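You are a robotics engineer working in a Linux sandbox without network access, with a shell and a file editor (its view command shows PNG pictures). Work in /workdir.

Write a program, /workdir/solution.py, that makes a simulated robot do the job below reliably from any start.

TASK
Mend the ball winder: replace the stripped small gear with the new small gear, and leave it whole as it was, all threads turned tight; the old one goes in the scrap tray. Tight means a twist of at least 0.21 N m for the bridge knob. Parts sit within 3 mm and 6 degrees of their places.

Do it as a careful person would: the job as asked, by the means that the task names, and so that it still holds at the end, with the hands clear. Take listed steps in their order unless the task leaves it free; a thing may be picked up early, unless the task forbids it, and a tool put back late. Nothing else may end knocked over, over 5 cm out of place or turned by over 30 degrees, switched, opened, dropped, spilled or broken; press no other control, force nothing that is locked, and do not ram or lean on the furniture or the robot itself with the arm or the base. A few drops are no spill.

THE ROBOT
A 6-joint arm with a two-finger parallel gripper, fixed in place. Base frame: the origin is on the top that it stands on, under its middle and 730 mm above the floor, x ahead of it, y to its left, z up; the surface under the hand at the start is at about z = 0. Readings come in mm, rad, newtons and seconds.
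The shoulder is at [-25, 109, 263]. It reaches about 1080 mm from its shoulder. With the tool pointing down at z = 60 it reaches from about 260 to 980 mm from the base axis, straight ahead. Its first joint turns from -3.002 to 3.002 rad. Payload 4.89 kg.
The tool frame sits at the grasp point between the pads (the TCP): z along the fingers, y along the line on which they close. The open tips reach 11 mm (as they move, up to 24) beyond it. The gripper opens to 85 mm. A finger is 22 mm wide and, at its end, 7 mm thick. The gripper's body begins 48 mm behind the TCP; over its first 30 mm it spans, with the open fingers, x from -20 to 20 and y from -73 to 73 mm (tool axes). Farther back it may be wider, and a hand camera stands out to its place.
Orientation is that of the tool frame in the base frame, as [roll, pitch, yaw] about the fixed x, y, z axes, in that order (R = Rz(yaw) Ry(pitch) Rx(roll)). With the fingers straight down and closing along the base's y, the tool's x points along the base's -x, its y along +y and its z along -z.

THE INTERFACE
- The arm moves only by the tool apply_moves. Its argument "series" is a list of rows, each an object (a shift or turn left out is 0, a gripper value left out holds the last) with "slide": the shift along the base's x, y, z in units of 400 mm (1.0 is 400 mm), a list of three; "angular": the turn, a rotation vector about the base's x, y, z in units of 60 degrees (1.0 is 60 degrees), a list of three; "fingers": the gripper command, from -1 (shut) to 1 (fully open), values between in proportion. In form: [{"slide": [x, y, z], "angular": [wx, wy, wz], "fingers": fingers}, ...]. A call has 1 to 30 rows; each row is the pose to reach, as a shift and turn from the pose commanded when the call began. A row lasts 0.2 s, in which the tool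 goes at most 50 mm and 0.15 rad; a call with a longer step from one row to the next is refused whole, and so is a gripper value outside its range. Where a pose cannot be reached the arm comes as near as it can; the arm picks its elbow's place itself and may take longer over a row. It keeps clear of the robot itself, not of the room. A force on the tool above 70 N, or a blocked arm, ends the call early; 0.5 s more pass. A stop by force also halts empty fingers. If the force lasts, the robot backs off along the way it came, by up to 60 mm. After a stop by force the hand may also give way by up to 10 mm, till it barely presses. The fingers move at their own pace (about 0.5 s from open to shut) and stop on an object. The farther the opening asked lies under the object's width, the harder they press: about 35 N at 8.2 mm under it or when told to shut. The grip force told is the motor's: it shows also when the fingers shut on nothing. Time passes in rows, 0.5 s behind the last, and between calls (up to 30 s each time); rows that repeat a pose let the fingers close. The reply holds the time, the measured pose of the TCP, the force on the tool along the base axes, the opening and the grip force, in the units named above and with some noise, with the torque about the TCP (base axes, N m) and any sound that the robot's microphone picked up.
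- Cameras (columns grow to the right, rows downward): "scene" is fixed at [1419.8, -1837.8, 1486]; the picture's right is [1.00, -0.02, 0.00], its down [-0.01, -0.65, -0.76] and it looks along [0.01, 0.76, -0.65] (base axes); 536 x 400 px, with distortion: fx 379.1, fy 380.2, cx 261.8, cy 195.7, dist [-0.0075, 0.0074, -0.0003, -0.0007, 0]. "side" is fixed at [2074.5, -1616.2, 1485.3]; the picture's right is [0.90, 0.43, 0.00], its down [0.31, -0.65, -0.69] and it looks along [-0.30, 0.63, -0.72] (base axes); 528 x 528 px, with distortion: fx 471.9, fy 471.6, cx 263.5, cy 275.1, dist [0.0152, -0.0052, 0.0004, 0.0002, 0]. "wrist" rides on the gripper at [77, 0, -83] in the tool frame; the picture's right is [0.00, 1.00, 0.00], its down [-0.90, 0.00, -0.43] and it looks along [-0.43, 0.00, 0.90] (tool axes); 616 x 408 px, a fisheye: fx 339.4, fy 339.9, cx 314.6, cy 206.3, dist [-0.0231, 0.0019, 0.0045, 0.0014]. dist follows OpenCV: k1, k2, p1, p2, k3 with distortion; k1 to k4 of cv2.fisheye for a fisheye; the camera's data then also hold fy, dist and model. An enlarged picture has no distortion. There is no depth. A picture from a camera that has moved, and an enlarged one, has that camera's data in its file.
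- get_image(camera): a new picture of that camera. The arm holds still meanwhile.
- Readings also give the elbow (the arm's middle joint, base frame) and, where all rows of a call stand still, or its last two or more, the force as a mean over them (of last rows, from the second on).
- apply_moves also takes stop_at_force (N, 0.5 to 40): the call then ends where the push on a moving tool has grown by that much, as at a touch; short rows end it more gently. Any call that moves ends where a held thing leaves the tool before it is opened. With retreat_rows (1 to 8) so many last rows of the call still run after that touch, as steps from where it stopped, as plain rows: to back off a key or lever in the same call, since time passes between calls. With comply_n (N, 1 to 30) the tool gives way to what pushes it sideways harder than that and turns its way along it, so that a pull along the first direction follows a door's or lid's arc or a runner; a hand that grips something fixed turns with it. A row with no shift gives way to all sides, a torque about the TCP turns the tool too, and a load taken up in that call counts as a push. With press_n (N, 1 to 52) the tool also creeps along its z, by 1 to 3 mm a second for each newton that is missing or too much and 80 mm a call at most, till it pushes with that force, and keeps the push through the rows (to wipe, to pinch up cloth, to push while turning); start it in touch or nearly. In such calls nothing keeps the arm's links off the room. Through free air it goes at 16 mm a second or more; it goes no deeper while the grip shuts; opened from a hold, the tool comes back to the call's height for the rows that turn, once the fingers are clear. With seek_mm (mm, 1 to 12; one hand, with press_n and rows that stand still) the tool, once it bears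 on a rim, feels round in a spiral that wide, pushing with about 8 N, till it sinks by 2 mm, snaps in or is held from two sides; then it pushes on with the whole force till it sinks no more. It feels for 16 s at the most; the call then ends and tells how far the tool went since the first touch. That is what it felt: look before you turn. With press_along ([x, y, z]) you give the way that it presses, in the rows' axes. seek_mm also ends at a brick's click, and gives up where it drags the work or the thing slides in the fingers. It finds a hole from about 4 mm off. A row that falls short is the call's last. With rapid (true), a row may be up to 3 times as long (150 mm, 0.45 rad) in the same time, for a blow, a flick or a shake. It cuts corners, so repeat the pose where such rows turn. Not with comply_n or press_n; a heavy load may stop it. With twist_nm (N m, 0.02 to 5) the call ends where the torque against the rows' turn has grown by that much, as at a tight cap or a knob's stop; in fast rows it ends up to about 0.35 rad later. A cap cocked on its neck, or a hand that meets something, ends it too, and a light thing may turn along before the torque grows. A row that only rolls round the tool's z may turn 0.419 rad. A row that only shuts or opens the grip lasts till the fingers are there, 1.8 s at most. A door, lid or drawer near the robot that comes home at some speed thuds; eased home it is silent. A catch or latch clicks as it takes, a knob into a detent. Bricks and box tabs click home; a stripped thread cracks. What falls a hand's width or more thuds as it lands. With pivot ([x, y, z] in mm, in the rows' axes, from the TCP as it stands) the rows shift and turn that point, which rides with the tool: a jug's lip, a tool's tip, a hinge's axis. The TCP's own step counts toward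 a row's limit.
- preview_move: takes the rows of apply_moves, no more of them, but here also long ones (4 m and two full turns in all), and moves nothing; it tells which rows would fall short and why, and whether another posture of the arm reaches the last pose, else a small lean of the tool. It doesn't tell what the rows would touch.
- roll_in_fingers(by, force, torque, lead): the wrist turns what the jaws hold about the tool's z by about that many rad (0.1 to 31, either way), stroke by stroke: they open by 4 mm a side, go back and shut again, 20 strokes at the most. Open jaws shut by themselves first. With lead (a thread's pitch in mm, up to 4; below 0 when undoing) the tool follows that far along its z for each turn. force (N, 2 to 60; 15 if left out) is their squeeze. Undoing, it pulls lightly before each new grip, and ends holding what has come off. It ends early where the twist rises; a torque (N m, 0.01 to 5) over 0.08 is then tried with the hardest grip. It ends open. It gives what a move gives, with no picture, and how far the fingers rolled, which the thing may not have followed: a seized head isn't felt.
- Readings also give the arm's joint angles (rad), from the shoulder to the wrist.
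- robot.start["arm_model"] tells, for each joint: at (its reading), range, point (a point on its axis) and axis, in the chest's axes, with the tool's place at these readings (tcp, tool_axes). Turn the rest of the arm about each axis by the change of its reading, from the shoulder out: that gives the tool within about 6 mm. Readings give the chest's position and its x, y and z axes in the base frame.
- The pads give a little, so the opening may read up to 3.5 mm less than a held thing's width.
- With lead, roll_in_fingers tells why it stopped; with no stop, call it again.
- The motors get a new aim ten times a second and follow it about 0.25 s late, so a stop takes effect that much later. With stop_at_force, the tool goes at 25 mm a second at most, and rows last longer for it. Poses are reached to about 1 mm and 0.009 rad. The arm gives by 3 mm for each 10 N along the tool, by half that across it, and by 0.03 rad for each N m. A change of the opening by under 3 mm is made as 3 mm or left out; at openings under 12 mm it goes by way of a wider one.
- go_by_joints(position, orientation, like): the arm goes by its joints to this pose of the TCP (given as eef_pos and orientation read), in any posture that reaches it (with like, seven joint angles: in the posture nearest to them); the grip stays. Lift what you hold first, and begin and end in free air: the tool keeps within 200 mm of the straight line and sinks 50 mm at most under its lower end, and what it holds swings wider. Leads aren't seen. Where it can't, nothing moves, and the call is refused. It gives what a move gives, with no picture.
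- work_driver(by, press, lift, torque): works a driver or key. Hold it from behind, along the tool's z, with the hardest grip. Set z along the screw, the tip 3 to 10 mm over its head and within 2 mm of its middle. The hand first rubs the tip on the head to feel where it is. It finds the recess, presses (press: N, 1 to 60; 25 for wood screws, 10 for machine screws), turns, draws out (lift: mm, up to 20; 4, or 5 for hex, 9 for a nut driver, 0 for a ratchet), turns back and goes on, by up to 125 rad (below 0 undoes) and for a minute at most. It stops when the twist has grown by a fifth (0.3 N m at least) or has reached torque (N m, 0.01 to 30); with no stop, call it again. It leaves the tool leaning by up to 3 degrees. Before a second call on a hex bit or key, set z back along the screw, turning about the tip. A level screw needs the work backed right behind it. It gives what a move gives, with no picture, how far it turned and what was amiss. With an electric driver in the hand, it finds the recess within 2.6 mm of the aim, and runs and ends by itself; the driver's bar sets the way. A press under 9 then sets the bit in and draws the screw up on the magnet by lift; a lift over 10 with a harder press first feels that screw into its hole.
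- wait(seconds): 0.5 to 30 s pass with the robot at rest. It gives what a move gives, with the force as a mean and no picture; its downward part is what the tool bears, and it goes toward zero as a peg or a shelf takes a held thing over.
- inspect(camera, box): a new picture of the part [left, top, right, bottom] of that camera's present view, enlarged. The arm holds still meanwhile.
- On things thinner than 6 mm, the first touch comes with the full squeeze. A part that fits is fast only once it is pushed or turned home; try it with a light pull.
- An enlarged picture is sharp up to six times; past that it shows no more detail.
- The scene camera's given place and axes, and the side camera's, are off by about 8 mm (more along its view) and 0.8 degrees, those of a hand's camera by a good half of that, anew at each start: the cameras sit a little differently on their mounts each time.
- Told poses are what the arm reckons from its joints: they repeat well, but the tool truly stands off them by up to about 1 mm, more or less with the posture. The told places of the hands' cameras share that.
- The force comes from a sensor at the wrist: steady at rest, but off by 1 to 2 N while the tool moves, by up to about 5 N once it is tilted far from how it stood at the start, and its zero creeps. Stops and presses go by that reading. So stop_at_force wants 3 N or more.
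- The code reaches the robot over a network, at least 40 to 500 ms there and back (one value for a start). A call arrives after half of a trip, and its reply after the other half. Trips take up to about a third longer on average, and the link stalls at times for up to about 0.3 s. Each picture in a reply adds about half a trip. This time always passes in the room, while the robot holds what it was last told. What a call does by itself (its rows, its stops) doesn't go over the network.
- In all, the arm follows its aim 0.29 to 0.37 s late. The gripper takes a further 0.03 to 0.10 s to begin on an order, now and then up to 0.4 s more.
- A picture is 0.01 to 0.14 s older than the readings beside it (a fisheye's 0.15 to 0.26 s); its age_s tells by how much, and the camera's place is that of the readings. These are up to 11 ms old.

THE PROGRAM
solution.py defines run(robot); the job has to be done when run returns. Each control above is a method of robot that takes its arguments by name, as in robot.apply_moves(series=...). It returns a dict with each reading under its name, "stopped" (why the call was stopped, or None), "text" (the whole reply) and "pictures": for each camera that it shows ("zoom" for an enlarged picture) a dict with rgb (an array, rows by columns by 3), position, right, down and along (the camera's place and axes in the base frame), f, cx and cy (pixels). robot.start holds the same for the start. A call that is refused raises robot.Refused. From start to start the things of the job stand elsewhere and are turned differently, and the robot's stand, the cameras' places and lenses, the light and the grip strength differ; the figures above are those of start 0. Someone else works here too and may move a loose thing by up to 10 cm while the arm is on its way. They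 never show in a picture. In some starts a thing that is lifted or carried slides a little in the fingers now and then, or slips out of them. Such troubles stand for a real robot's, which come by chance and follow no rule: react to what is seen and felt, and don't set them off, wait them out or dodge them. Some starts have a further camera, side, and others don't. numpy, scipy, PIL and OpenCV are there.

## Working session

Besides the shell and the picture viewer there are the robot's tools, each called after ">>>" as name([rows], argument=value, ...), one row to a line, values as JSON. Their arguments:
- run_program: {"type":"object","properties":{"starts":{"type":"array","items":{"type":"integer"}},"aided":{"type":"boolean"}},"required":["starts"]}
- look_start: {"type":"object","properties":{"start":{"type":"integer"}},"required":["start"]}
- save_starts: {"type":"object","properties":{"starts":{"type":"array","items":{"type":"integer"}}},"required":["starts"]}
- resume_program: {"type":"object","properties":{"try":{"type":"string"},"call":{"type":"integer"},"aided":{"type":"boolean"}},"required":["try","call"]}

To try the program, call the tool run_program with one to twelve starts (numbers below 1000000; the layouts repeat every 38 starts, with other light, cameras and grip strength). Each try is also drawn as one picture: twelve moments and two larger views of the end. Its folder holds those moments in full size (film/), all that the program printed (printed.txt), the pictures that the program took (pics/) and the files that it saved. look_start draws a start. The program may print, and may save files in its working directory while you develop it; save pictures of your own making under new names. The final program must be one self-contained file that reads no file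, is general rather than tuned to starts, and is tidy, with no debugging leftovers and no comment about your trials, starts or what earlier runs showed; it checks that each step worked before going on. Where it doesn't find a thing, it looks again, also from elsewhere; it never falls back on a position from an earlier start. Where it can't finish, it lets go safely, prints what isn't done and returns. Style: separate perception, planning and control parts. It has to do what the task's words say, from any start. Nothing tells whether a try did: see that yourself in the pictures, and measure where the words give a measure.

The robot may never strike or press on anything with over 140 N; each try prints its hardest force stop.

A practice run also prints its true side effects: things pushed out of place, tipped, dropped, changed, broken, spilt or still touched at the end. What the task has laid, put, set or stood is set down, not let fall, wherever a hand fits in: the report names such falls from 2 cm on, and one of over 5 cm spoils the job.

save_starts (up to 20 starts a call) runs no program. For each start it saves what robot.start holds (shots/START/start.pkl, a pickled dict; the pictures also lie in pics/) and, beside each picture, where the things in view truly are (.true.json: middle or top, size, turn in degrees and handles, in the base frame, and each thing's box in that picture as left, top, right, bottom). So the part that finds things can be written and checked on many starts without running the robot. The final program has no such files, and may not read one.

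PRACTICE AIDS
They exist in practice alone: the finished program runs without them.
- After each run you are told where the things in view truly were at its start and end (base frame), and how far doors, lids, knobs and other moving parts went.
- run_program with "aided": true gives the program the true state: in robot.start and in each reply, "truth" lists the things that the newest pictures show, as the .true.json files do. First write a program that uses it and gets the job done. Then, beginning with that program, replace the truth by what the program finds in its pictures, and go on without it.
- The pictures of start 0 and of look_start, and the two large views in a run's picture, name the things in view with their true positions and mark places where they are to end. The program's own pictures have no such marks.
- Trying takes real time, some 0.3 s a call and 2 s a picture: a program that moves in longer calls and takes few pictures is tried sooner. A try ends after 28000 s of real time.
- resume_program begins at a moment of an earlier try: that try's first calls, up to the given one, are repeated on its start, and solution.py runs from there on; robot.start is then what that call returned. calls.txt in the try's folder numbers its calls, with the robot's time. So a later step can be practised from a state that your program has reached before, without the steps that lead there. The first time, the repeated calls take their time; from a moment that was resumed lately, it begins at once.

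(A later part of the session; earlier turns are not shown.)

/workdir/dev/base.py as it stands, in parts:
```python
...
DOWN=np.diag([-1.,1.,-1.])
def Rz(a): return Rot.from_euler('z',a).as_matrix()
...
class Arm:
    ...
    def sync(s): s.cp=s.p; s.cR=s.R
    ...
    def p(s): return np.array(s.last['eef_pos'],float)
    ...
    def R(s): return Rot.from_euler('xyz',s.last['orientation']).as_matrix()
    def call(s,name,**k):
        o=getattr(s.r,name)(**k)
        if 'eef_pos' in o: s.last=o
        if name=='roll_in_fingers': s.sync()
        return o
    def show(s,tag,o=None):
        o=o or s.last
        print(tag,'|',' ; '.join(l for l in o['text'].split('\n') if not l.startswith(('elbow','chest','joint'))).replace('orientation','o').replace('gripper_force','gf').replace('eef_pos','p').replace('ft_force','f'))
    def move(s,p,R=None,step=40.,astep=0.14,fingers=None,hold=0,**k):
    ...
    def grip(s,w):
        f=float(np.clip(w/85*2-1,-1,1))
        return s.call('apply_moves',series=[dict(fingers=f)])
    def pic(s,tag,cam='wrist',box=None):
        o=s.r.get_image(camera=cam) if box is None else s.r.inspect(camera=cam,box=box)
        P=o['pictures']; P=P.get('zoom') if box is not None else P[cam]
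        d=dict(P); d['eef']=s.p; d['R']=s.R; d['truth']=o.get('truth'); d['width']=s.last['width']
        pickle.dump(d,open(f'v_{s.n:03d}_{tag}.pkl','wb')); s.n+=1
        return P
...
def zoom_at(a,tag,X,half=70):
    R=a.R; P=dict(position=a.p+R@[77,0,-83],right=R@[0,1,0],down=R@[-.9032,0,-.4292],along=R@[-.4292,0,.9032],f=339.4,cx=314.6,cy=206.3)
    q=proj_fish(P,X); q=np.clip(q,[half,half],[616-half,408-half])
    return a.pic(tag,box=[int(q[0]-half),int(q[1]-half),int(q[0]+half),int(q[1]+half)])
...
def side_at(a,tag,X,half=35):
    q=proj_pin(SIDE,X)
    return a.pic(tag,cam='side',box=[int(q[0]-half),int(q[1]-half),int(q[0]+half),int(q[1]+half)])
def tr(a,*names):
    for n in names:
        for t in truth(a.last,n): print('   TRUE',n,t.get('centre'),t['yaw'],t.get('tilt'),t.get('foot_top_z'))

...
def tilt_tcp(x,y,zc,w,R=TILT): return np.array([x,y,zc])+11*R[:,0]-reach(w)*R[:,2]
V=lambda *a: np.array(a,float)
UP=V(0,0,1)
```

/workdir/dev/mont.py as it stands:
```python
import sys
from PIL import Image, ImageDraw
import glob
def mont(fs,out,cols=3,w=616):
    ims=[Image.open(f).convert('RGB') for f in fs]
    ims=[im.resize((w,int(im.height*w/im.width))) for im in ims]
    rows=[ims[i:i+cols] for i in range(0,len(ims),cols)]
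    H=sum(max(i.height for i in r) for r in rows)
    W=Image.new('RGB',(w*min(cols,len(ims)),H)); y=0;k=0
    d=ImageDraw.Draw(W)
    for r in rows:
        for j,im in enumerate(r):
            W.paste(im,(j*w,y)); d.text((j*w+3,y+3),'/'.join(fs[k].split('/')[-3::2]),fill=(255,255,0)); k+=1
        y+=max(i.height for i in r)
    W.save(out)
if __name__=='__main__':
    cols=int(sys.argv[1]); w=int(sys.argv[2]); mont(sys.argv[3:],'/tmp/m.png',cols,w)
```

```bash
cd /workdir && tail -12 runs/008*/calls.txt | tr '\n' ';'; python3 - <<'E'
import pickle,numpy as np,cv2
def ray(P,q):
    if P.get('model')=='fisheye':
        K=np.array([[P['f'],0,P['cx']],[0,P['fy'],P['cy']],[0,0,1]])
        u=cv2.fisheye.undistortPoints(np.array([[q]],float),K,P['dist'])[0,0]
    else: u=[(q[0]-P['cx'])/P['f'],(q[1]-P['cy'])/P['f']]
    d=u[0]*P['right']+u[1]*P['down']+P['along']; return P['position'],d/np.linalg.norm(d)
def tri(L):
    A=np.zeros((3,3));b=np.zeros(3)
    for o,d in L: M=np.eye(3)-np.outer(d,d);A+=M;b+=M@o
    return np.linalg.solve(A,b)
L=lambda f: pickle.load(open(f,'rb'))
a=L('runs/003_start0/v_000_leaf.pkl'); b=L('runs/003_start0/v_009_w.pkl'); c=L('runs/008_start0/v_001_plat.pkl')
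s=616/460
print(tri([ray(a,[455,141]),ray(b,[93,81]),ray(c,[56*s,78*s])]))
print(tri([ray(a,[435,87]),ray(b,[151,73]),ray(c,[113*s,162*s])]))
print(tri([ray(a,[431,68]),ray(b,[160,143]),ray(c,[102*s,210*s])]))
E
cat > dev/e1.py <<'E'
def run(robot):
    a=Arm(robot); a.show('start')
    for i in range(3):
        o=a.call('roll_in_fingers',by=-20,force=20,lead=-1.25); a.show('roll'); zoom_at(a,'knob',[265,610,85],70); tr(a,'bridge knob')
        if a.last['gripper_force']>5: break
    a.move(a.cp+40*UP,step=5,hold=1); a.show('up'); zoom_at(a,'stud',[265,610,70],50); tr(a,'bridge knob')
E
cat dev/base.py dev/e1.py > solution.py
```

```text
61 83.3 s apply_moves;62 83.3 s inspect;63 108.4 s roll_in_fingers;64 108.5 s inspect;65 141.5 s roll_in_fingers;66 141.6 s inspect;67 174.6 s roll_in_fingers;68 174.7 s inspect;69 207.5 s roll_in_fingers;70 207.6 s inspect;71 210.5 s apply_moves;72 210.5 s inspect;[206.1078283  333.5280931  126.90761292]
[208.25160826 331.74804144  32.72310896]
[263.61472576 359.96446338  80.62489803]
```

>>> resume_program(try="008_start0", call=70, aided=true)

```text
start 0: the program ran to its end; ended at 98 s after 4 calls; force stops 1, the hardest at 70 N; side effects: none; picture: runs/010_start0/film.png
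truly, at the start (base frame, mm): wooden gear middle [265.0, 525.0, 58.0], turned 90.0 degrees; new small gear middle [453.0, 254.0, 27.0], turned -142.0 degrees; gear bridge middle [265.0, 486.0, 61.0], turned 90.0 degrees; platter middle [265.0, 430.0, 75.0], turned 90.0 degrees; winding cone middle [265.0, 430.0, 122.0], turned 90.0 degrees; bridge knob middle [265.0, 362.0, 75.0], turned 90.0 degrees; bridge knob middle [265.0, 610.0, 75.0], turned 90.0 degrees; winder crank middle [288.0, 525.0, 95.0], turned 90.0 degrees; end cap middle [265.0, 430.0, 174.0], turned 90.0 degrees; stripped small gear middle [265.0, 430.0, 52.0], turned 90.0 degrees; winder scrap top [370.0, 770.0, 13.0], turned 90.0 degrees; ball winder base middle [265.0, 475.0, 93.0], turned 90.0 degrees; ball winder kit board middle [310.0, 480.0, 5.0], turned 90.0 degrees; ball winder leaflet middle [7.0, 480.0, 213.0], turned 90.0 degrees
truly, at the end (base frame, mm): wooden gear middle [254.0, 509.0, 58.0], turned 87.0 degrees; new small gear middle [447.0, 240.0, 27.0], turned -142.0 degrees; gear bridge middle [252.0, 469.0, 61.0], turned 87.0 degrees; platter middle [250.0, 414.0, 75.0], turned 23.0 degrees; winding cone middle [195.0, 717.0, 51.0], turned 90.0 degrees; bridge knob middle [246.0, 346.0, 75.0], turned 87.0 degrees; bridge knob middle [258.0, 593.0, 75.0], turned 87.0 degrees; winder crank middle [277.0, 508.0, 95.0], turned 87.0 degrees; stripped small gear middle [250.0, 414.0, 52.0], turned 88.0 degrees; winder scrap top [366.0, 757.0, 13.0], turned 90.0 degrees; scrap tray middle [366.0, 757.0, 23.0], turned 90.0 degrees; ball winder base middle [252.0, 459.0, 93.0], turned 87.0 degrees; ball winder leaflet middle [7.0, 480.0, 213.0], turned 90.0 degrees; ball winder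 kit board middle [305.0, 467.0, 5.0], turned 90.0 degrees
start | 4.10 times; it has an f, cx and cy of its own
roll | clock: 95.6 ; p: [188.5, 686.9, 101.5] ; o: [3.142, -0.01, 3.14] ; f: [-0.2, 0.0, 0.6] ; mean force: [-0.21, -0.03, 0.71] ; torque: [0.0, -0.02, 0.01] ; width: 27.6 ; gf: 21.6 ; stops so far: 1, the hardest at 70 N ; fingers rolled: 0.0 ; strokes: 0 ; stopped: the jaws are shut, and hold nothing
   TRUE bridge knob [246.0, 346.0, 75.0] 87.0 0 [66.0, 84.0]
   TRUE bridge knob [258.0, 593.0, 75.0] 87.0 0 [66.0, 84.0]
up | clock: 98.2 ; p: [188.6, 686.9, 141.6] ; o: [3.142, -0.01, 3.14] ; f: [0.3, 0.2, -0.5] ; torque: [-0.02, 0.06, -0.02] ; width: 27.6 ; gf: 21.5 ; stops so far: 1, the hardest at 70 N
   TRUE bridge knob [246.0, 346.0, 75.0] 87.0 0 [66.0, 84.0]
   TRUE bridge knob [258.0, 593.0, 75.0] 87.0 0 [66.0, 84.0]
```

```bash
cd /workdir && python3 - <<'E'
s=open('dev/base.py').read()
s=s.replace("""        if name=='roll_in_fingers': s.sync()
""","""        if name=='roll_in_fingers': s.sync()
        if o.get('stopped') and 'left the tool' in o['stopped']: s.show('LOST'); raise RuntimeError('lost')
        if o.get('stopped') and not ('stop_at_force' in k or 'twist_nm' in k or name=='roll_in_fingers' or 'press_n' in k): s.show('STOP'); raise RuntimeError('stop')
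""")
s+='''
def yawR(deg): return Rz(np.radians(deg))@DOWN
def brief(a,tag):
    o=a.last
    print(tag,o['clock'],'p',a.p,'yaw %.1f'%np.degrees(np.arctan2(-a.R[1,0],-a.R[0,0])),'f',o.get('mean force',o['ft_force']),'t',o['torque'],'w',o['width'],o['gripper_force'],o.get('heard',''),(o['stopped'] or '')[:60])
def unscrew(a,x,y):
    z=96.
    a.move([x,y,150],yawR(25),fingers=38); a.move([x,y,z],step=15,hold=1)
    for i in range(45):
        a.grip(0); 
        if i<3: brief(a,'grip')
        z+=1.25*130/360
        a.move([x,y,z+1.0],yawR(155),astep=0.14 if 0 else 0.149,hold=2); brief(a,f'turn{i}')
        if i>=8:
            a.move([x,y,z+2.5],hold=2); brief(a,'  pull')
            if a.last['mean force'][2]>-3: break
            a.move([x,y,z])
        a.grip(38); a.move([x,y,z],yawR(25),astep=0.149)
    return z
'''
open('dev/base.py','w').write(s)
E
cat > dev/e1.py <<'E'
def run(robot):
    a=Arm(robot)
    a.move([265,430,max(a.p[2],380)],DOWN)
    a.move([265,430,260],DOWN,fingers=45)
    a.move([265,430,192],DOWN,step=20,hold=1); a.grip(0)
    a.move([265,430,200],step=2); a.show('cap'); a.move([265,430,220])
    a.move([410,640,200],step=25); a.move([410,640,42],step=25); a.move([410,640,30],step=2,stop_at_force=4)
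    a.grip(35); a.move([410,640,260])
    a.move([265,430,260],fingers=55); a.move([265,430,150],step=20,hold=1); a.grip(0); brief(a,'cone')
    a.move([265,430,260],step=8)
    a.move([200,730,260],step=25); a.move([200,730,87],step=25); a.move([200,730,70],step=2,stop_at_force=4)
    a.grip(50); a.move([200,730,260]); a.move([380,430,260])
    g=tilt_tcp(264,430,71.5,58)
    a.move(g+V(70,0,60),TILT,fingers=75,hold=1)
    a.move(g,step=15,hold=2)
    a.grip(0); 
    a.move(g+120*UP,step=8,hold=1); 
    q=tilt_tcp(339,130,10.5,58)
    a.move([q[0]+60,300,g[2]+120],step=25); a.move([q[0],q[1],g[2]+120],step=25); a.move(q+8*UP,step=25);  a.move(q-5*UP,step=2,stop_at_force=4)
    a.grip(75); a.move(q+V(50,0,60),hold=1); a.move(q+V(50,0,220))
    a.move([330,525,220],DOWN,fingers=40); a.move([265,525,150],hold=1)
    a.move([265,525,96],step=15,hold=1); a.grip(0)
    a.move([265,525,115],step=3); brief(a,'crank')
    a.move([265,525,150])
    a.move([390,560,150],step=25); a.move([390,560,42],step=25); a.move([390,560,25],step=2,stop_at_force=4); brief(a,'set')
    a.grip(40); a.move([390,560,150],hold=1)
    z=unscrew(a,265,610)
    a.move(a.cp+40*UP,step=5,hold=1); a.show('up'); zoom_at(a,'stud',[265,610,70],50); tr(a,'bridge knob','ball winder base')
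E
cat dev/base.py dev/e1.py > solution.py
```

```text
(no output)
```

>>> run_program(starts=[8], aided=true)

```text
start 8: the program ran to its end; ended at 214 s after 88 calls; force stops 0; side effects: winder knob1 is still touched; picture: runs/011_start8/film.png
truly, at the start (base frame, mm): wooden gear middle [265.0, 525.0, 58.0], turned 90.0 degrees; new small gear middle [424.0, 334.0, 27.0], turned 14.0 degrees; gear bridge middle [265.0, 486.0, 61.0], turned 90.0 degrees; platter middle [265.0, 430.0, 75.0], turned 90.0 degrees; winding cone middle [265.0, 430.0, 122.0], turned 90.0 degrees; bridge knob middle [265.0, 362.0, 75.0], turned 90.0 degrees; bridge knob middle [265.0, 610.0, 75.0], turned 90.0 degrees; winder crank middle [288.0, 525.0, 95.0], turned 90.0 degrees; end cap middle [265.0, 430.0, 174.0], turned 90.0 degrees; stripped small gear middle [265.0, 430.0, 52.0], turned 90.0 degrees; winder scrap top [370.0, 770.0, 13.0], turned 90.0 degrees; ball winder leaflet middle [7.0, 480.0, 213.0], turned 90.0 degrees; ball winder base middle [265.0, 475.0, 93.0], turned 90.0 degrees; ball winder kit board middle [310.0, 480.0, 5.0], turned 90.0 degrees
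truly, at the end (base frame, mm): wooden gear middle [265.0, 527.0, 82.0], turned 90.0 degrees; new small gear middle [424.0, 334.0, 27.0], turned 14.0 degrees; gear bridge middle [266.0, 488.0, 80.0], turned 90.0 degrees; platter middle [340.0, 130.0, 14.0], turned 90.0 degrees; winding cone middle [200.0, 730.0, 51.0], turned 90.0 degrees; bridge knob middle [265.0, 363.0, 79.0], turned 90.0 degrees; bridge knob middle [266.0, 608.0, 114.0], turned -2.0 degrees; winder crank middle [414.0, 560.0, 33.0], turned 90.0 degrees; end cap middle [410.0, 640.0, 17.0], turned 90.0 degrees; stripped small gear middle [265.0, 433.0, 64.0], turned 90.0 degrees; winder scrap top [370.0, 770.0, 13.0], turned 90.0 degrees; ball winder base middle [265.0, 473.0, 110.0], turned 90.0 degrees; ball winder kit board middle [310.0, 480.0, 5.0], turned 90.0 degrees; scrap tray middle [370.0, 770.0, 23.0], turned 90.0 degrees; ball winder leaflet middle [7.0, 480.0, 213.0], turned 90.0 degrees; small carding machine kit board middle [60.0, 480.0, -205.0], turned 90.0 degrees
cap | clock: 8.3 ; p: [265.0, 430.0, 200.2] ; o: [-3.141, 0.0, -3.14] ; f: [-0.2, -0.3, -0.6] ; torque: [0.04, -0.04, 0.0] ; width: 22.1 ; gf: 43.0 ; heard: pop
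cone 26.5 p [265.3 430.2 150.6] yaw 0.1 f [0.06, 0.27, 0.36] t [-0.04, -0.07, -0.01] w 35.7 42.4  
crank 78.5 p [265.  525.2 115.5] yaw 0.2 f [-0.2, 0.2, -0.7] t [-0.04, -0.03, -0.02] w 22.1 43.0 pop 
set 85.6 p [390.1 560.3  34.7] yaw 0.2 f [0.1, -0.1, 0.6] t [-0.01, 0.0, 0.0] w 22.1 42.7  stopped in row 6: the force on the tool changed by as much a
grip 93.5 p [265.1 610.1  95.9] yaw 25.1 f [0.1, 0.19, 0.84] t [-0.05, -0.08, -0.02] w 26.0 42.8  
turn0 98.8 p [264.7 610.2  96.5] yaw 155.2 f [0.18, 0.96, -0.25] t [-0.06, -0.04, 0.01] w 26.0 42.5  
grip 106.3 p [264.9 610.1  96.8] yaw 24.9 f [0.73, -0.51, 0.47] t [-0.02, -0.12, -0.04] w 26.0 42.6  
turn1 110.7 p [264.7 610.   97.2] yaw 155.0 f [-0.17, 0.08, -2.8] t [0.05, -0.11, 0.0] w 26.0 43.0  
grip 117.4 p [265.  610.   97.2] yaw 25.1 f [0.21, 0.05, 0.68] t [-0.05, -0.08, -0.02] w 26.0 43.2  
turn2 122.7 p [264.7 610.   97.5] yaw 155.0 f [-0.02, 0.84, -1.18] t [-0.09, -0.1, 0.01] w 26.0 43.0  
turn3 135.5 p [264.6 609.8  98. ] yaw 155.3 f [0.58, 0.54, -1.64] t [-0.02, 0.05, 0.04] w 25.6 42.6  
turn4 147.4 p [264.9 609.8  98.9] yaw 154.9 f [0.26, 0.94, -2.85] t [-0.13, -0.04, -0.01] w 25.6 42.8  
turn5 158.5 p [264.7 610.1  99.5] yaw 155.0 f [0.49, 1.17, -2.35] t [-0.08, 0.04, 0.0] w 26.0 42.4  
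turn6 170.4 p [264.8 609.9  99.4] yaw 155.0 f [0.42, 0.83, -0.74] t [-0.07, -0.02, 0.01] w 26.0 42.9  
turn7 183.2 p [265.2 609.7 100. ] yaw 155.0 f [0.35, 0.86, -1.3] t [-0.03, -0.05, 0.02] w 25.6 43.0  
turn8 195.6 p [264.8 609.9 100.7] yaw 154.9 f [0.19, 0.53, -2.77] t [-0.05, -0.02, 0.01] w 26.0 43.0  
  pull 197.1 p [264.8 609.9 100.7] yaw 154.9 f [0.46, 0.97, -5.41] t [-0.03, -0.03, 0.01] w 26.0 42.9  
turn9 209.3 p [264.5 610.  100.9] yaw 155.4 f [-3.39, 0.09, 0.12] t [-0.09, -0.13, -0.05] w 26.0 42.5  
  pull 210.8 p [264.5 610.  100.9] yaw 155.4 f [-2.89, 1.13, -2.06] t [-0.05, -0.09, -0.06] w 26.0 42.4  
up | clock: 213.4 ; p: [265.4, 608.3, 136.6] ; o: [-3.136, 0.002, -0.433] ; f: [-0.1, -4.5, -17.5] ; torque: [0.29, -0.18, -0.05] ; width: 26.5 ; gf: 42.6
   TRUE bridge knob [265.0, 363.0, 79.0] 90.0 7 [68.0, 90.0]
   TRUE bridge knob [266.0, 608.0, 114.0] -2.0 7 [103.0, 125.0]
   TRUE ball winder base [265.0, 473.0, 110.0] 90.0 7 [8.0, 212.0]
```

```bash
cd /workdir; cat runs/011*/printed.txt | head -c 6000
```

```text
cap | clock: 8.3 ; p: [265.0, 430.0, 200.2] ; o: [-3.141, 0.0, -3.14] ; f: [-0.2, -0.3, -0.6] ; torque: [0.04, -0.04, 0.0] ; width: 22.1 ; gf: 43.0 ; heard: pop
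cone 26.5 p [265.3 430.2 150.6] yaw 0.1 f [0.06, 0.27, 0.36] t [-0.04, -0.07, -0.01] w 35.7 42.4  
crank 78.5 p [265.  525.2 115.5] yaw 0.2 f [-0.2, 0.2, -0.7] t [-0.04, -0.03, -0.02] w 22.1 43.0 pop 
set 85.6 p [390.1 560.3  34.7] yaw 0.2 f [0.1, -0.1, 0.6] t [-0.01, 0.0, 0.0] w 22.1 42.7  stopped in row 6: the force on the tool changed by as much a
grip 93.5 p [265.1 610.1  95.9] yaw 25.1 f [0.1, 0.19, 0.84] t [-0.05, -0.08, -0.02] w 26.0 42.8  
turn0 98.8 p [264.7 610.2  96.5] yaw 155.2 f [0.18, 0.96, -0.25] t [-0.06, -0.04, 0.01] w 26.0 42.5  
grip 106.3 p [264.9 610.1  96.8] yaw 24.9 f [0.73, -0.51, 0.47] t [-0.02, -0.12, -0.04] w 26.0 42.6  
turn1 110.7 p [264.7 610.   97.2] yaw 155.0 f [-0.17, 0.08, -2.8] t [0.05, -0.11, 0.0] w 26.0 43.0  
grip 117.4 p [265.  610.   97.2] yaw 25.1 f [0.21, 0.05, 0.68] t [-0.05, -0.08, -0.02] w 26.0 43.2  
turn2 122.7 p [264.7 610.   97.5] yaw 155.0 f [-0.02, 0.84, -1.18] t [-0.09, -0.1, 0.01] w 26.0 43.0  
turn3 135.5 p [264.6 609.8  98. ] yaw 155.3 f [0.58, 0.54, -1.64] t [-0.02, 0.05, 0.04] w 25.6 42.6  
turn4 147.4 p [264.9 609.8  98.9] yaw 154.9 f [0.26, 0.94, -2.85] t [-0.13, -0.04, -0.01] w 25.6 42.8  
turn5 158.5 p [264.7 610.1  99.5] yaw 155.0 f [0.49, 1.17, -2.35] t [-0.08, 0.04, 0.0] w 26.0 42.4  
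turn6 170.4 p [264.8 609.9  99.4] yaw 155.0 f [0.42, 0.83, -0.74] t [-0.07, -0.02, 0.01] w 26.0 42.9  
turn7 183.2 p [265.2 609.7 100. ] yaw 155.0 f [0.35, 0.86, -1.3] t [-0.03, -0.05, 0.02] w 25.6 43.0  
turn8 195.6 p [264.8 609.9 100.7] yaw 154.9 f [0.19, 0.53, -2.77] t [-0.05, -0.02, 0.01] w 26.0 43.0  
  pull 197.1 p [264.8 609.9 100.7] yaw 154.9 f [0.46, 0.97, -5.41] t [-0.03, -0.03, 0.01] w 26.0 42.9  
turn9 209.3 p [264.5 610.  100.9] yaw 155.4 f [-3.39, 0.09, 0.12] t [-0.09, -0.13, -0.05] w 26.0 42.5  
  pull 210.8 p [264.5 610.  100.9] yaw 155.4 f [-2.89, 1.13, -2.06] t [-0.05, -0.09, -0.06] w 26.0 42.4  
up | clock: 213.4 ; p: [265.4, 608.3, 136.6] ; o: [-3.136, 0.002, -0.433] ; f: [-0.1, -4.5, -17.5] ; torque: [0.29, -0.18, -0.05] ; width: 26.5 ; gf: 42.6
   TRUE bridge knob [265.0, 363.0, 79.0] 90.0 7 [68.0, 90.0]
   TRUE bridge knob [266.0, 608.0, 114.0] -2.0 7 [103.0, 125.0]
   TRUE ball winder base [265.0, 473.0, 110.0] 90.0 7 [8.0, 212.0]
```

```bash
cd /workdir && tail -6 runs/011*/calls.txt; python3 - <<'E'
s=open('dev/base.py').read()
s+='''
def rows_call(a,poses,**k):
    rows=[]
    for p,R,w in poses:
        r=dict(slide=list((p-a.cp)/400),angular=list(R/(np.pi/3)*UP))
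        if w is not None: r['fingers']=w/85*2-1
        rows.append(r)
    o=a.call('apply_moves',series=rows,**k)
    if o['stopped']: a.sync()
    else: a.cp=poses[-1][0]; a.cR=Rz(poses[-1][1])@a.cR
    return o
def stroke_off(a,x,y,z,sweep=np.radians(130)):
    n=int(np.ceil(sweep/0.41)); P=V(x,y,z); L=[]
    dz=1.25*sweep/2/np.pi
    L+=[(P,0,None),(P,0,38)]
    L+=[(P,-sweep*i/n,None) for i in range(1,n+1)]+[(P,-sweep,None),(P,-sweep,0),(P+UP*(dz+.5),-sweep,None)]
    L+=[(P+UP*(dz+.5),-sweep*i/n,None) for i in range(n-1,-1,-1)]
    L+=[(P+UP*(dz+3.5),0,None)]*2
    rows_call(a,L); return z+dz
'''
open('dev/base.py','w').write(s)
E
cat > dev/e1.py <<'E'
def run(robot):
    a=Arm(robot); brief(a,'start')
    a.cR=yawR(155); a.cp=V(265,610,103); z=100.5
    for i in range(25):
        z=stroke_off(a,265,610,z); brief(a,f's{i} z={z:.1f}')
        if a.p[2]>z+2.2: break
    a.move(a.cp+10*UP,step=3,stop_at_force=5); brief(a,'up')
    if not a.last['stopped']: a.move(a.cp+30*UP,step=10,hold=1)
    zoom_at(a,'stud',[265,610,70],50); zoom_at(a,'knob',a.p-14*UP,70);tr(a,'bridge knob','ball winder base')
E
cat dev/base.py dev/e1.py > solution.py
```

```text
83 203.5 s apply_moves
84 204.8 s apply_moves
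85 209.3 s apply_moves
86 210.8 s apply_moves
87 213.4 s apply_moves
88 213.7 s inspect
```

>>> resume_program(try="011_start8", call=86, aided=true)

```text
start 8: the program ran to its end; ended at 253 s after 11 calls; force stops 0; side effects: winder knob1 is still touched; picture: runs/012_start8/film.png
truly, at the start (base frame, mm): wooden gear middle [265.0, 525.0, 58.0], turned 90.0 degrees; new small gear middle [424.0, 334.0, 27.0], turned 14.0 degrees; gear bridge middle [265.0, 486.0, 61.0], turned 90.0 degrees; platter middle [265.0, 430.0, 75.0], turned 90.0 degrees; winding cone middle [265.0, 430.0, 122.0], turned 90.0 degrees; bridge knob middle [265.0, 362.0, 75.0], turned 90.0 degrees; bridge knob middle [265.0, 610.0, 75.0], turned 90.0 degrees; winder crank middle [288.0, 525.0, 95.0], turned 90.0 degrees; end cap middle [265.0, 430.0, 174.0], turned 90.0 degrees; stripped small gear middle [265.0, 430.0, 52.0], turned 90.0 degrees; winder scrap top [370.0, 770.0, 13.0], turned 90.0 degrees; ball winder leaflet middle [7.0, 480.0, 213.0], turned 90.0 degrees; ball winder base middle [265.0, 475.0, 93.0], turned 90.0 degrees; ball winder kit board middle [310.0, 480.0, 5.0], turned 90.0 degrees
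truly, at the end (base frame, mm): wooden gear middle [265.0, 525.0, 58.0], turned 90.0 degrees; new small gear middle [424.0, 334.0, 27.0], turned 14.0 degrees; gear bridge middle [265.0, 486.0, 61.0], turned 90.0 degrees; platter middle [340.0, 130.0, 14.0], turned 90.0 degrees; winding cone middle [200.0, 730.0, 51.0], turned 90.0 degrees; bridge knob middle [265.0, 362.0, 75.0], turned 90.0 degrees; bridge knob middle [266.0, 610.0, 126.0], turned -138.0 degrees; winder crank middle [414.0, 560.0, 33.0], turned 90.0 degrees; end cap middle [410.0, 640.0, 17.0], turned 90.0 degrees; stripped small gear middle [265.0, 430.0, 52.0], turned 90.0 degrees; winder scrap top [370.0, 770.0, 13.0], turned 90.0 degrees; ball winder base middle [265.0, 475.0, 93.0], turned 90.0 degrees; ball winder kit board middle [310.0, 480.0, 5.0], turned 90.0 degrees; scrap tray middle [370.0, 770.0, 23.0], turned 90.0 degrees; ball winder leaflet middle [7.0, 480.0, 213.0], turned 90.0 degrees
start 210.8 p [264.6 610.  101. ] yaw 155.4 f [-2.89, 1.13, -2.06] t [-0.05, -0.09, -0.06] w 26.0 42.6  
s0 z=101.0 216.3 p [264.8 610.  101.6] yaw 154.9 f [0.6, 1.4, -6.1] t [-0.01, -0.04, 0.01] w 25.6 42.5  
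s1 z=101.4 221.8 p [264.2 610.4 102.4] yaw 155.2 f [-2.0, 2.4, -5.6] t [-0.1, 0.21, -0.01] w 26.0 42.7  
s2 z=101.9 227.2 p [264.6 610.2 102.5] yaw 154.8 f [1.1, 1.7, -9.5] t [-0.03, 0.01, 0.02] w 26.0 42.3  
s3 z=102.3 232.6 p [264.6 609.9 103.4] yaw 155.1 f [0.6, 2.2, -6.0] t [-0.09, -0.06, -0.02] w 26.0 42.9  
s4 z=102.8 238.1 p [264.6 609.8 103.9] yaw 155.1 f [0.8, 1.7, -6.2] t [-0.06, -0.05, -0.03] w 26.0 42.6  
s5 z=103.2 243.5 p [264.4 610.1 104.2] yaw 155.1 f [-2.6, 1.2, -4.9] t [0.02, -0.04, -0.03] w 26.0 43.0  
s6 z=103.7 248.9 p [264.5 610.1 107.4] yaw 155.0 f [-0.5, 0.2, -0.3] t [-0.03, -0.09, -0.04] w 25.6 42.9  
up 250.6 p [264.3 610.2 118.1] yaw 154.9 f [-0.3, -0.3, -0.4] t [0.04, -0.05, -0.03] w 25.6 43.0  
   TRUE bridge knob [265.0, 362.0, 75.0] 90.0 0 [66.0, 84.0]
   TRUE bridge knob [266.0, 610.0, 126.0] -138.0 0 [117.0, 135.0]
   TRUE ball winder base [265.0, 475.0, 93.0] 90.0 0 [9.0, 176.0]
```

```bash
cd /workdir && cat runs/012*/calls.txt | tail -14 | tr '\n' ';'; cat > dev/e1.py <<'E'
def setdown(a,x,y,z,R=None):
    a.move([x,y,a.cp[2]],R,step=30); a.move([x,y,z+7],step=30); a.move([x,y,z-6],step=2,stop_at_force=4); brief(a,'set')
def run(robot):
    a=Arm(robot); brief(a,'start')
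    a.cR=yawR(155)
    a.move(a.cp+UP*10,yawR(90),astep=0.149)
    setdown(a,430,480,39); a.grip(40); a.move([430,480,100],hold=1); zoom_at(a,'knob',[430,480,20],60)
    a.move([430,480,220]); a.move([265,362,220],yawR(155),fingers=38); a.move([265,362,96],step=20,hold=1); brief(a,'A'); side_at(a,'s',[265,380,140],35)
    z=96.
    for i in range(25):
        z=stroke_off(a,265,362,z); brief(a,f's{i} z={z:.1f}')
        if a.p[2]>z+2.2: break
    a.move(a.cp+10*UP,step=3,stop_at_force=5); brief(a,'up')
    a.move(a.cp+20*UP,yawR(90))
    setdown(a,380,230,39); a.grip(40); a.move([380,230,250]); tr(a,'bridge knob')
    a.move([300,500,250],yawR(0)); a.move([265,505,220],yawR(-90),fingers=62,hold=1); a.pic('bridge')
    a.move([265,505,140],step=20,hold=1); a.pic('bridge'); zoom_at(a,'stud',[265,610,70],50); zoom_at(a,'hub',[265,525,70],50); zoom_at(a,'hub',[265,430,70],50)
    a.move([265,505,77],step=15,hold=1); a.grip(0); brief(a,'bridge'); side_at(a,'s',[265,480,140],35); a.pic('bridge')
    a.move([265,505,105],step=3,stop_at_force=6); brief(a,'lift')
    a.move([265,505,210],step=10,hold=1); a.pic('bridge'); tr(a,'gear bridge')
    a.move([365,505,210],step=25); setdown(a,365,490,30); a.grip(56); a.move([365,490,230],hold=1); a.pic('bridge'); tr(a,'gear bridge')
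    a.move([300,430,240],DOWN,fingers=45,hold=1); a.pic('open')
    g=tilt_tcp(264,430,48.5,20)
    a.move(g+V(70,0,120),TILT,hold=1); a.pic('gear'); zoom_at(a,'gear',[265,430,55],60); zoom_at(a,'tip',[265,430,170],50)
    a.move(g+V(40,0,30),step=20); a.move(g,step=15,hold=2); brief(a,'at gear'); side_at(a,'side',[300,430,130],35)
    a.grip(0); brief(a,'grip'); zoom_at(a,'gear',[265,430,60],100)
    a.move(g+20*UP,step=3,stop_at_force=6); brief(a,'lift')
    a.move(g+150*UP,step=10,hold=1); zoom_at(a,'gear',[265,430,210],100); tr(a,'stripped small gear')
    for dx,dy in ((0,0),(0,1),(0,2),(0,3),(1,0),(2,0),(3,0),(-1,0),(-2,0),(-3,0)):
        a.move(g+V(dx,dy,147),hold=1)
        a.move(g+V(dx,dy,115),step=3,stop_at_force=5); brief(a,f'try {dx} {dy} depth {g[2]+142-a.p[2]:.1f}')
        a.move(g+V(dx,dy,147),step=8)
    a.move(g+150*UP,step=10,hold=1); zoom_at(a,'gear',[265,430,210],100); tr(a,'stripped small gear','ball winder base')
E
cat dev/base.py dev/e1.py > solution.py
```

```text
84 204.8 s apply_moves;85 209.3 s apply_moves;86 210.8 s apply_moves;87 216.3 s apply_moves;88 221.8 s apply_moves;89 227.2 s apply_moves;90 232.6 s apply_moves;91 238.1 s apply_moves;92 243.5 s apply_moves;93 248.9 s apply_moves;94 250.6 s apply_moves;95 252.3 s apply_moves;96 252.5 s inspect;97 253.0 s inspect;
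```

```bash
cd /workdir && python3 - <<'E'
s=open('dev/e1.py').read()
s=s.replace("a.move([365,505,210],step=25); setdown(a,365,490,30); a.grip(56); a.move([365,490,230],hold=1)","a.move([330,700,210],step=25); setdown(a,290,870,30,DOWN); a.grip(56); a.move([290,870,230],hold=1)")
open('dev/e1.py','w').write(s)
E
cat dev/base.py dev/e1.py > solution.py
```

```text
(no output)
```

>>> resume_program(try="012_start8", call=95, aided=true)

```text
start 8: the program ran to its end; ended at 481 s after 103 calls; force stops 0; side effects: winder worn is still touched; picture: runs/013_start8/film.png
truly, at the start (base frame, mm): wooden gear middle [265.0, 525.0, 58.0], turned 90.0 degrees; new small gear middle [424.0, 334.0, 27.0], turned 14.0 degrees; gear bridge middle [265.0, 486.0, 61.0], turned 90.0 degrees; platter middle [265.0, 430.0, 75.0], turned 90.0 degrees; winding cone middle [265.0, 430.0, 122.0], turned 90.0 degrees; bridge knob middle [265.0, 362.0, 75.0], turned 90.0 degrees; bridge knob middle [265.0, 610.0, 75.0], turned 90.0 degrees; winder crank middle [288.0, 525.0, 95.0], turned 90.0 degrees; end cap middle [265.0, 430.0, 174.0], turned 90.0 degrees; stripped small gear middle [265.0, 430.0, 52.0], turned 90.0 degrees; winder scrap top [370.0, 770.0, 13.0], turned 90.0 degrees; ball winder leaflet middle [7.0, 480.0, 213.0], turned 90.0 degrees; ball winder base middle [265.0, 475.0, 93.0], turned 90.0 degrees; ball winder kit board middle [310.0, 480.0, 5.0], turned 90.0 degrees
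truly, at the end (base frame, mm): wooden gear middle [265.0, 525.0, 58.0], turned 90.0 degrees; new small gear middle [424.0, 334.0, 27.0], turned 14.0 degrees; gear bridge middle [310.0, 870.0, 14.0], turned 180.0 degrees; platter middle [340.0, 130.0, 14.0], turned 90.0 degrees; winding cone middle [200.0, 730.0, 51.0], turned 90.0 degrees; winder crank middle [414.0, 560.0, 33.0], turned 90.0 degrees; stripped small gear middle [265.0, 430.0, 202.0], turned 90.0 degrees; winder scrap top [370.0, 770.0, 13.0], turned 90.0 degrees; ball winder base middle [265.0, 475.0, 93.0], turned 90.0 degrees; ball winder kit board middle [310.0, 480.0, 5.0], turned 90.0 degrees; ball winder leaflet middle [7.0, 480.0, 213.0], turned 90.0 degrees; scrap tray middle [370.0, 770.0, 23.0], turned 90.0 degrees
9.8 f [-0.2, 0.8, -0.5] t [-0.09, -0.04, -0.04] w 44.1 42.4  
   TRUE gear bridge [264.0, 485.0, 194.0] 90.0 0 [189.0, 200.0]
set 408.5 p [289.5 870.4  30.5] yaw -0.2 f [0.0, 0.4, 0.6] t [-0.06, -0.04, -0.03] w 44.1 42.5  stopped in row 6: the force on the tool changed by as much a
   TRUE gear bridge [310.0, 870.0, 14.0] 180.0 0 [9.0, 19.0]
at gear 423.8 p [277.2 430.2  71.5] yaw 0.0 f [-0.06, 1.71, -0.9] t [-0.16, 0.08, 0.14] w 45.1 0.0  
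grip 425.6 p [277.3 430.   71.5] yaw 0.0 f [0.2, 1.67, -0.75] t [-0.19, 0.13, 0.17] w 22.1 42.9  
lift 428.3 p [277.1 429.7  91.8] yaw 0.0 f [-0.3, 2.3, -1.5] t [-0.26, 0.1, 0.23] w 22.1 43.0  
   TRUE stripped small gear [265.0, 430.0, 202.0] 90.0 0 [184.0, 220.0]
try 0 0 depth 27.5 436.7 p [277.3 429.6 186. ] yaw 0.0 f [-0.3, 1.6, -0.3] t [-0.18, -0.05, 0.17] w 22.1 42.9  
try 0 1 depth 10.8 442.1 p [277.2 430.6 202.7] yaw -0.1 f [0.3, 1.9, -0.6] t [-0.27, 0.02, 0.25] w 22.1 42.6  stopped in row 7: the force on the tool changed by as much a
try 0 2 depth 2.1 446.3 p [276.9 431.8 211.4] yaw -0.1 f [0.3, 1.1, -0.2] t [-0.22, 0.0, 0.16] w 22.1 42.7  stopped in row 4: the force on the tool changed by as much a
try 0 3 depth 1.6 450.3 p [277.8 432.6 211.9] yaw -0.2 f [0.0, -0.1, 0.6] t [-0.26, 0.03, 0.19] w 22.1 42.6  stopped in row 5: the force on the tool changed by as much a
try 1 0 depth 11.3 455.1 p [278.  430.  202.2] yaw -0.0 f [-0.3, 2.1, -1.6] t [-0.23, 0.11, 0.24] w 22.1 42.9  stopped in row 8: the force on the tool changed by as much a
try 2 0 depth 11.8 460.2 p [278.1 429.6 201.7] yaw -0.1 f [-3.3, 1.8, -1.2] t [-0.24, 0.17, 0.23] w 22.1 42.8  stopped in row 8: the force on the tool changed by as much a
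try 3 0 depth 2.8 464.6 p [279.6 429.9 210.7] yaw -0.1 f [-0.6, 1.5, -1.1] t [-0.18, 0.09, 0.17] w 22.1 42.9  stopped in row 5: the force on the tool changed by as much a
try -1 0 depth 11.6 469.4 p [276.9 429.9 201.9] yaw -0.1 f [2.1, 1.3, -1.1] t [-0.2, -0.09, 0.16] w 22.1 42.5  stopped in row 8: the force on the tool changed by as much a
try -2 0 depth 2.0 473.8 p [275.2 430.6 211.5] yaw -0.1 f [0.6, 2.0, -0.3] t [-0.24, 0.02, 0.21] w 22.1 42.8  stopped in row 4: the force on the tool changed by as much a
try -3 0 depth 0.9 477.7 p [274.2 430.2 212.6] yaw -0.1 f [0.9, 2.2, -0.5] t [-0.24, 0.11, 0.24] w 22.1 43.0  stopped in row 4: the force on the tool changed by as much a
   TRUE stripped small gear [265.0, 430.0, 202.0] 90.0 0 [184.0, 220.0]
   TRUE ball winder base [265.0, 475.0, 93.0] 90.0 0 [9.0, 176.0]
```

```bash
cd /workdir; head -c 3500 runs/013*/printed.txt; ls runs/013*/pics/*png
```

```text
start 252.3 p [265.4 609.8 147.9] yaw 154.9 f [-0.3, 0.1, -0.2] t [0.0, -0.07, -0.03] w 25.6 43.2  
set 260.6 p [429.7 480.3  39.7] yaw 90.1 f [0.0, 0.2, 0.9] t [-0.03, -0.03, -0.01] w 25.6 43.0  stopped in row 6: the force on the tool changed by as much a
A 270.4 p [264.6 362.6  95.9] yaw 155.2 f [-0.8, 0.4, -0.3] t [-0.06, -0.13, 0.0] w 36.8 0.0  
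s0 z=96.5 276.1 p [264.8 362.1  96.3] yaw 155.1 f [0.8, 1.7, -9.1] t [-0.02, -0.11, 0.0] w 26.0 42.9  
s1 z=96.9 281.5 p [264.6 361.9  97.6] yaw 154.9 f [0.9, 1.6, -9.8] t [-0.07, -0.09, 0.0] w 26.0 43.1  
s2 z=97.4 286.9 p [264.9 361.7  97.7] yaw 155.0 f [0.9, 1.1, -5.9] t [-0.01, -0.09, -0.03] w 26.0 42.8  
s3 z=97.8 292.5 p [264.5 361.9  98.1] yaw 155.1 f [0.5, 0.8, -7.8] t [-0.03, -0.1, -0.01] w 26.0 42.9  
s4 z=98.3 298.0 p [264.4 362.   98.4] yaw 155.0 f [1.1, 1.0, -10.1] t [0.01, -0.06, -0.03] w 26.0 42.8  
s5 z=98.7 303.4 p [264.2 362.2  99.2] yaw 155.1 f [0.9, 0.6, -5.6] t [-0.03, -0.04, 0.01] w 26.0 42.9  
s6 z=99.2 308.9 p [264.5 362.1  99.6] yaw 155.0 f [1.2, 0.7, -7.2] t [-0.04, 0.04, -0.01] w 26.0 42.5  
s7 z=99.6 314.3 p [264.3 361.8 100.1] yaw 155.0 f [0.7, 1.6, -10.9] t [-0.08, -0.12, -0.02] w 26.0 42.8  
s8 z=100.1 319.7 p [264.5 362.1 100.7] yaw 154.9 f [0.4, 0.7, -6.7] t [-0.02, -0.09, 0.0] w 26.0 43.0  
s9 z=100.5 325.1 p [264.4 362.2 100.9] yaw 155.1 f [-0.1, 0.3, -6.2] t [-0.01, -0.12, -0.01] w 26.0 42.5  
s10 z=101.0 330.5 p [264.  362.2 101.4] yaw 155.1 f [-0.1, 0.0, -6.1] t [0.02, -0.11, -0.01] w 26.0 42.6  
s11 z=101.4 335.9 p [264.7 361.7 102.5] yaw 154.9 f [1.2, 1.1, -8.6] t [0.0, -0.06, 0.02] w 26.0 43.1  
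s12 z=101.9 341.3 p [264.5 361.8 102.7] yaw 154.9 f [0.6, 1.4, -6.5] t [-0.07, -0.1, 0.0] w 25.6 42.9  
s13 z=102.3 346.6 p [264.2 361.8 103.4] yaw 154.9 f [0.4, 0.9, -7.6] t [-0.06, -0.09, -0.01] w 26.0 42.8  
s14 z=102.8 352.1 p [263.8 362.  103.5] yaw 155.1 f [-2.3, 1.2, -5.7] t [-0.06, 0.02, -0.03] w 25.6 42.4  
s15 z=103.2 357.5 p [264.  361.9 103.9] yaw 155.1 f [-3.4, 0.9, -9.0] t [0.03, -0.09, 0.0] w 26.0 42.6  
s16 z=103.7 362.9 p [264.1 362.  107.7] yaw 154.9 f [-0.6, 0.4, -0.1] t [-0.07, -0.1, -0.02] w 26.0 42.9  
up 364.5 p [264.4 362.  118.1] yaw 154.8 f [-0.7, 0.4, -0.5] t [-0.06, -0.13, -0.02] w 26.0 42.2  
set 372.9 p [379.4 230.   39.6] yaw 89.9 f [-0.6, 0.6, 1.0] t [-0.09, -0.07, -0.02] w 26.0 42.7  stopped in row 6: the force on the tool changed by as much a
   TRUE bridge knob [430.0, 480.0, 18.0] 157.0 0 [9.0, 27.0]
bridge 391.0 p [264.6 505.3  77.2] yaw -89.8 f [0.15, 0.47, 0.51] t [-0.09, -0.01, -0.04] w 44.1 42.7  
lift 394.7 p [264.7 505.2 104.8] yaw -89.8 f [-0.2, 0.8, -0.5] t [-0.09, -0.04, -0.04] w 44.1 42.4  
   TRUE gear bridge [264.0, 485.0, 194.0] 90.0 0 [189.0, 200.0]
set 408.5 p [289.5 870.4  30.5] yaw -0.2 f [0.0, 0.4, 0.6] t [-0.06, -0.04, -0.03] w 44.1 42.5  stopped in row 6: the force on the tool changed by as much a
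   TRUE gear bridge [310.0, 870.0, 14.0] 180.0 0 [9.0, 19.0]
at gear 423.8 p [277.2 430.2  71.5] yaw 0.0 f [-0.06, 1.71, -0.9] t [-0.16, 0.08, 0.14] w 45.1 0.0  
grip 425.6 p [277.3 430.   71.5] yaw 0.0 f [0.2, 1.67, -0.75] t [-0.19, 0.13, 0.17] w 22.1 42.9  
lift 428.3 p [277.1 429.7  91.8] yaw 0.0 f [-0.3, 2.3, -1.5] t [-0.26, 0.1, 0.23] w 22.1 43.0  
   TRUE stripped small gear [265.0, 430.0, 202.0] 90.0 0 [184.0, 220.0]
try 0 0 depth 27.5 436.7 p [277.3 429.6 186. ] yaw 0.0 f [-0.3, 1.6, -0.3] t [-0.18, -0.05, 0.17] w 22.1 42.9  
try 0 1 depth 10.8 442.1 p [277.2 430.6 202.7] yaw -0.1 f [0.3, 1.9, -0.6] t [runs/013_start8/pics/136_zoom.png
runs/013_start8/pics/141_zoom.png
runs/013_start8/pics/174_wrist.png
runs/013_start8/pics/176_wrist.png
runs/013_start8/pics/177_zoom.png
runs/013_start8/pics/178_zoom.png
runs/013_start8/pics/179_zoom.png
runs/013_start8/pics/182_zoom.png
runs/013_start8/pics/183_wrist.png
runs/013_start8/pics/186_wrist.png
runs/013_start8/pics/194_wrist.png
runs/013_start8/pics/196_wrist.png
runs/013_start8/pics/198_wrist.png
runs/013_start8/pics/199_zoom.png
runs/013_start8/pics/200_zoom.png
runs/013_start8/pics/203_zoom.png
runs/013_start8/pics/206_zoom.png
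runs/013_start8/pics/209_zoom.png
runs/013_start8/pics/243_zoom.png
```

```bash
cd /workdir; python3 dev/mont.py 4 460 runs/013_start8/pics/{136,141,176,177,178,179,182,183,186,196,198,199,200,203,206,209}*.png
```

```text
(no output)
```

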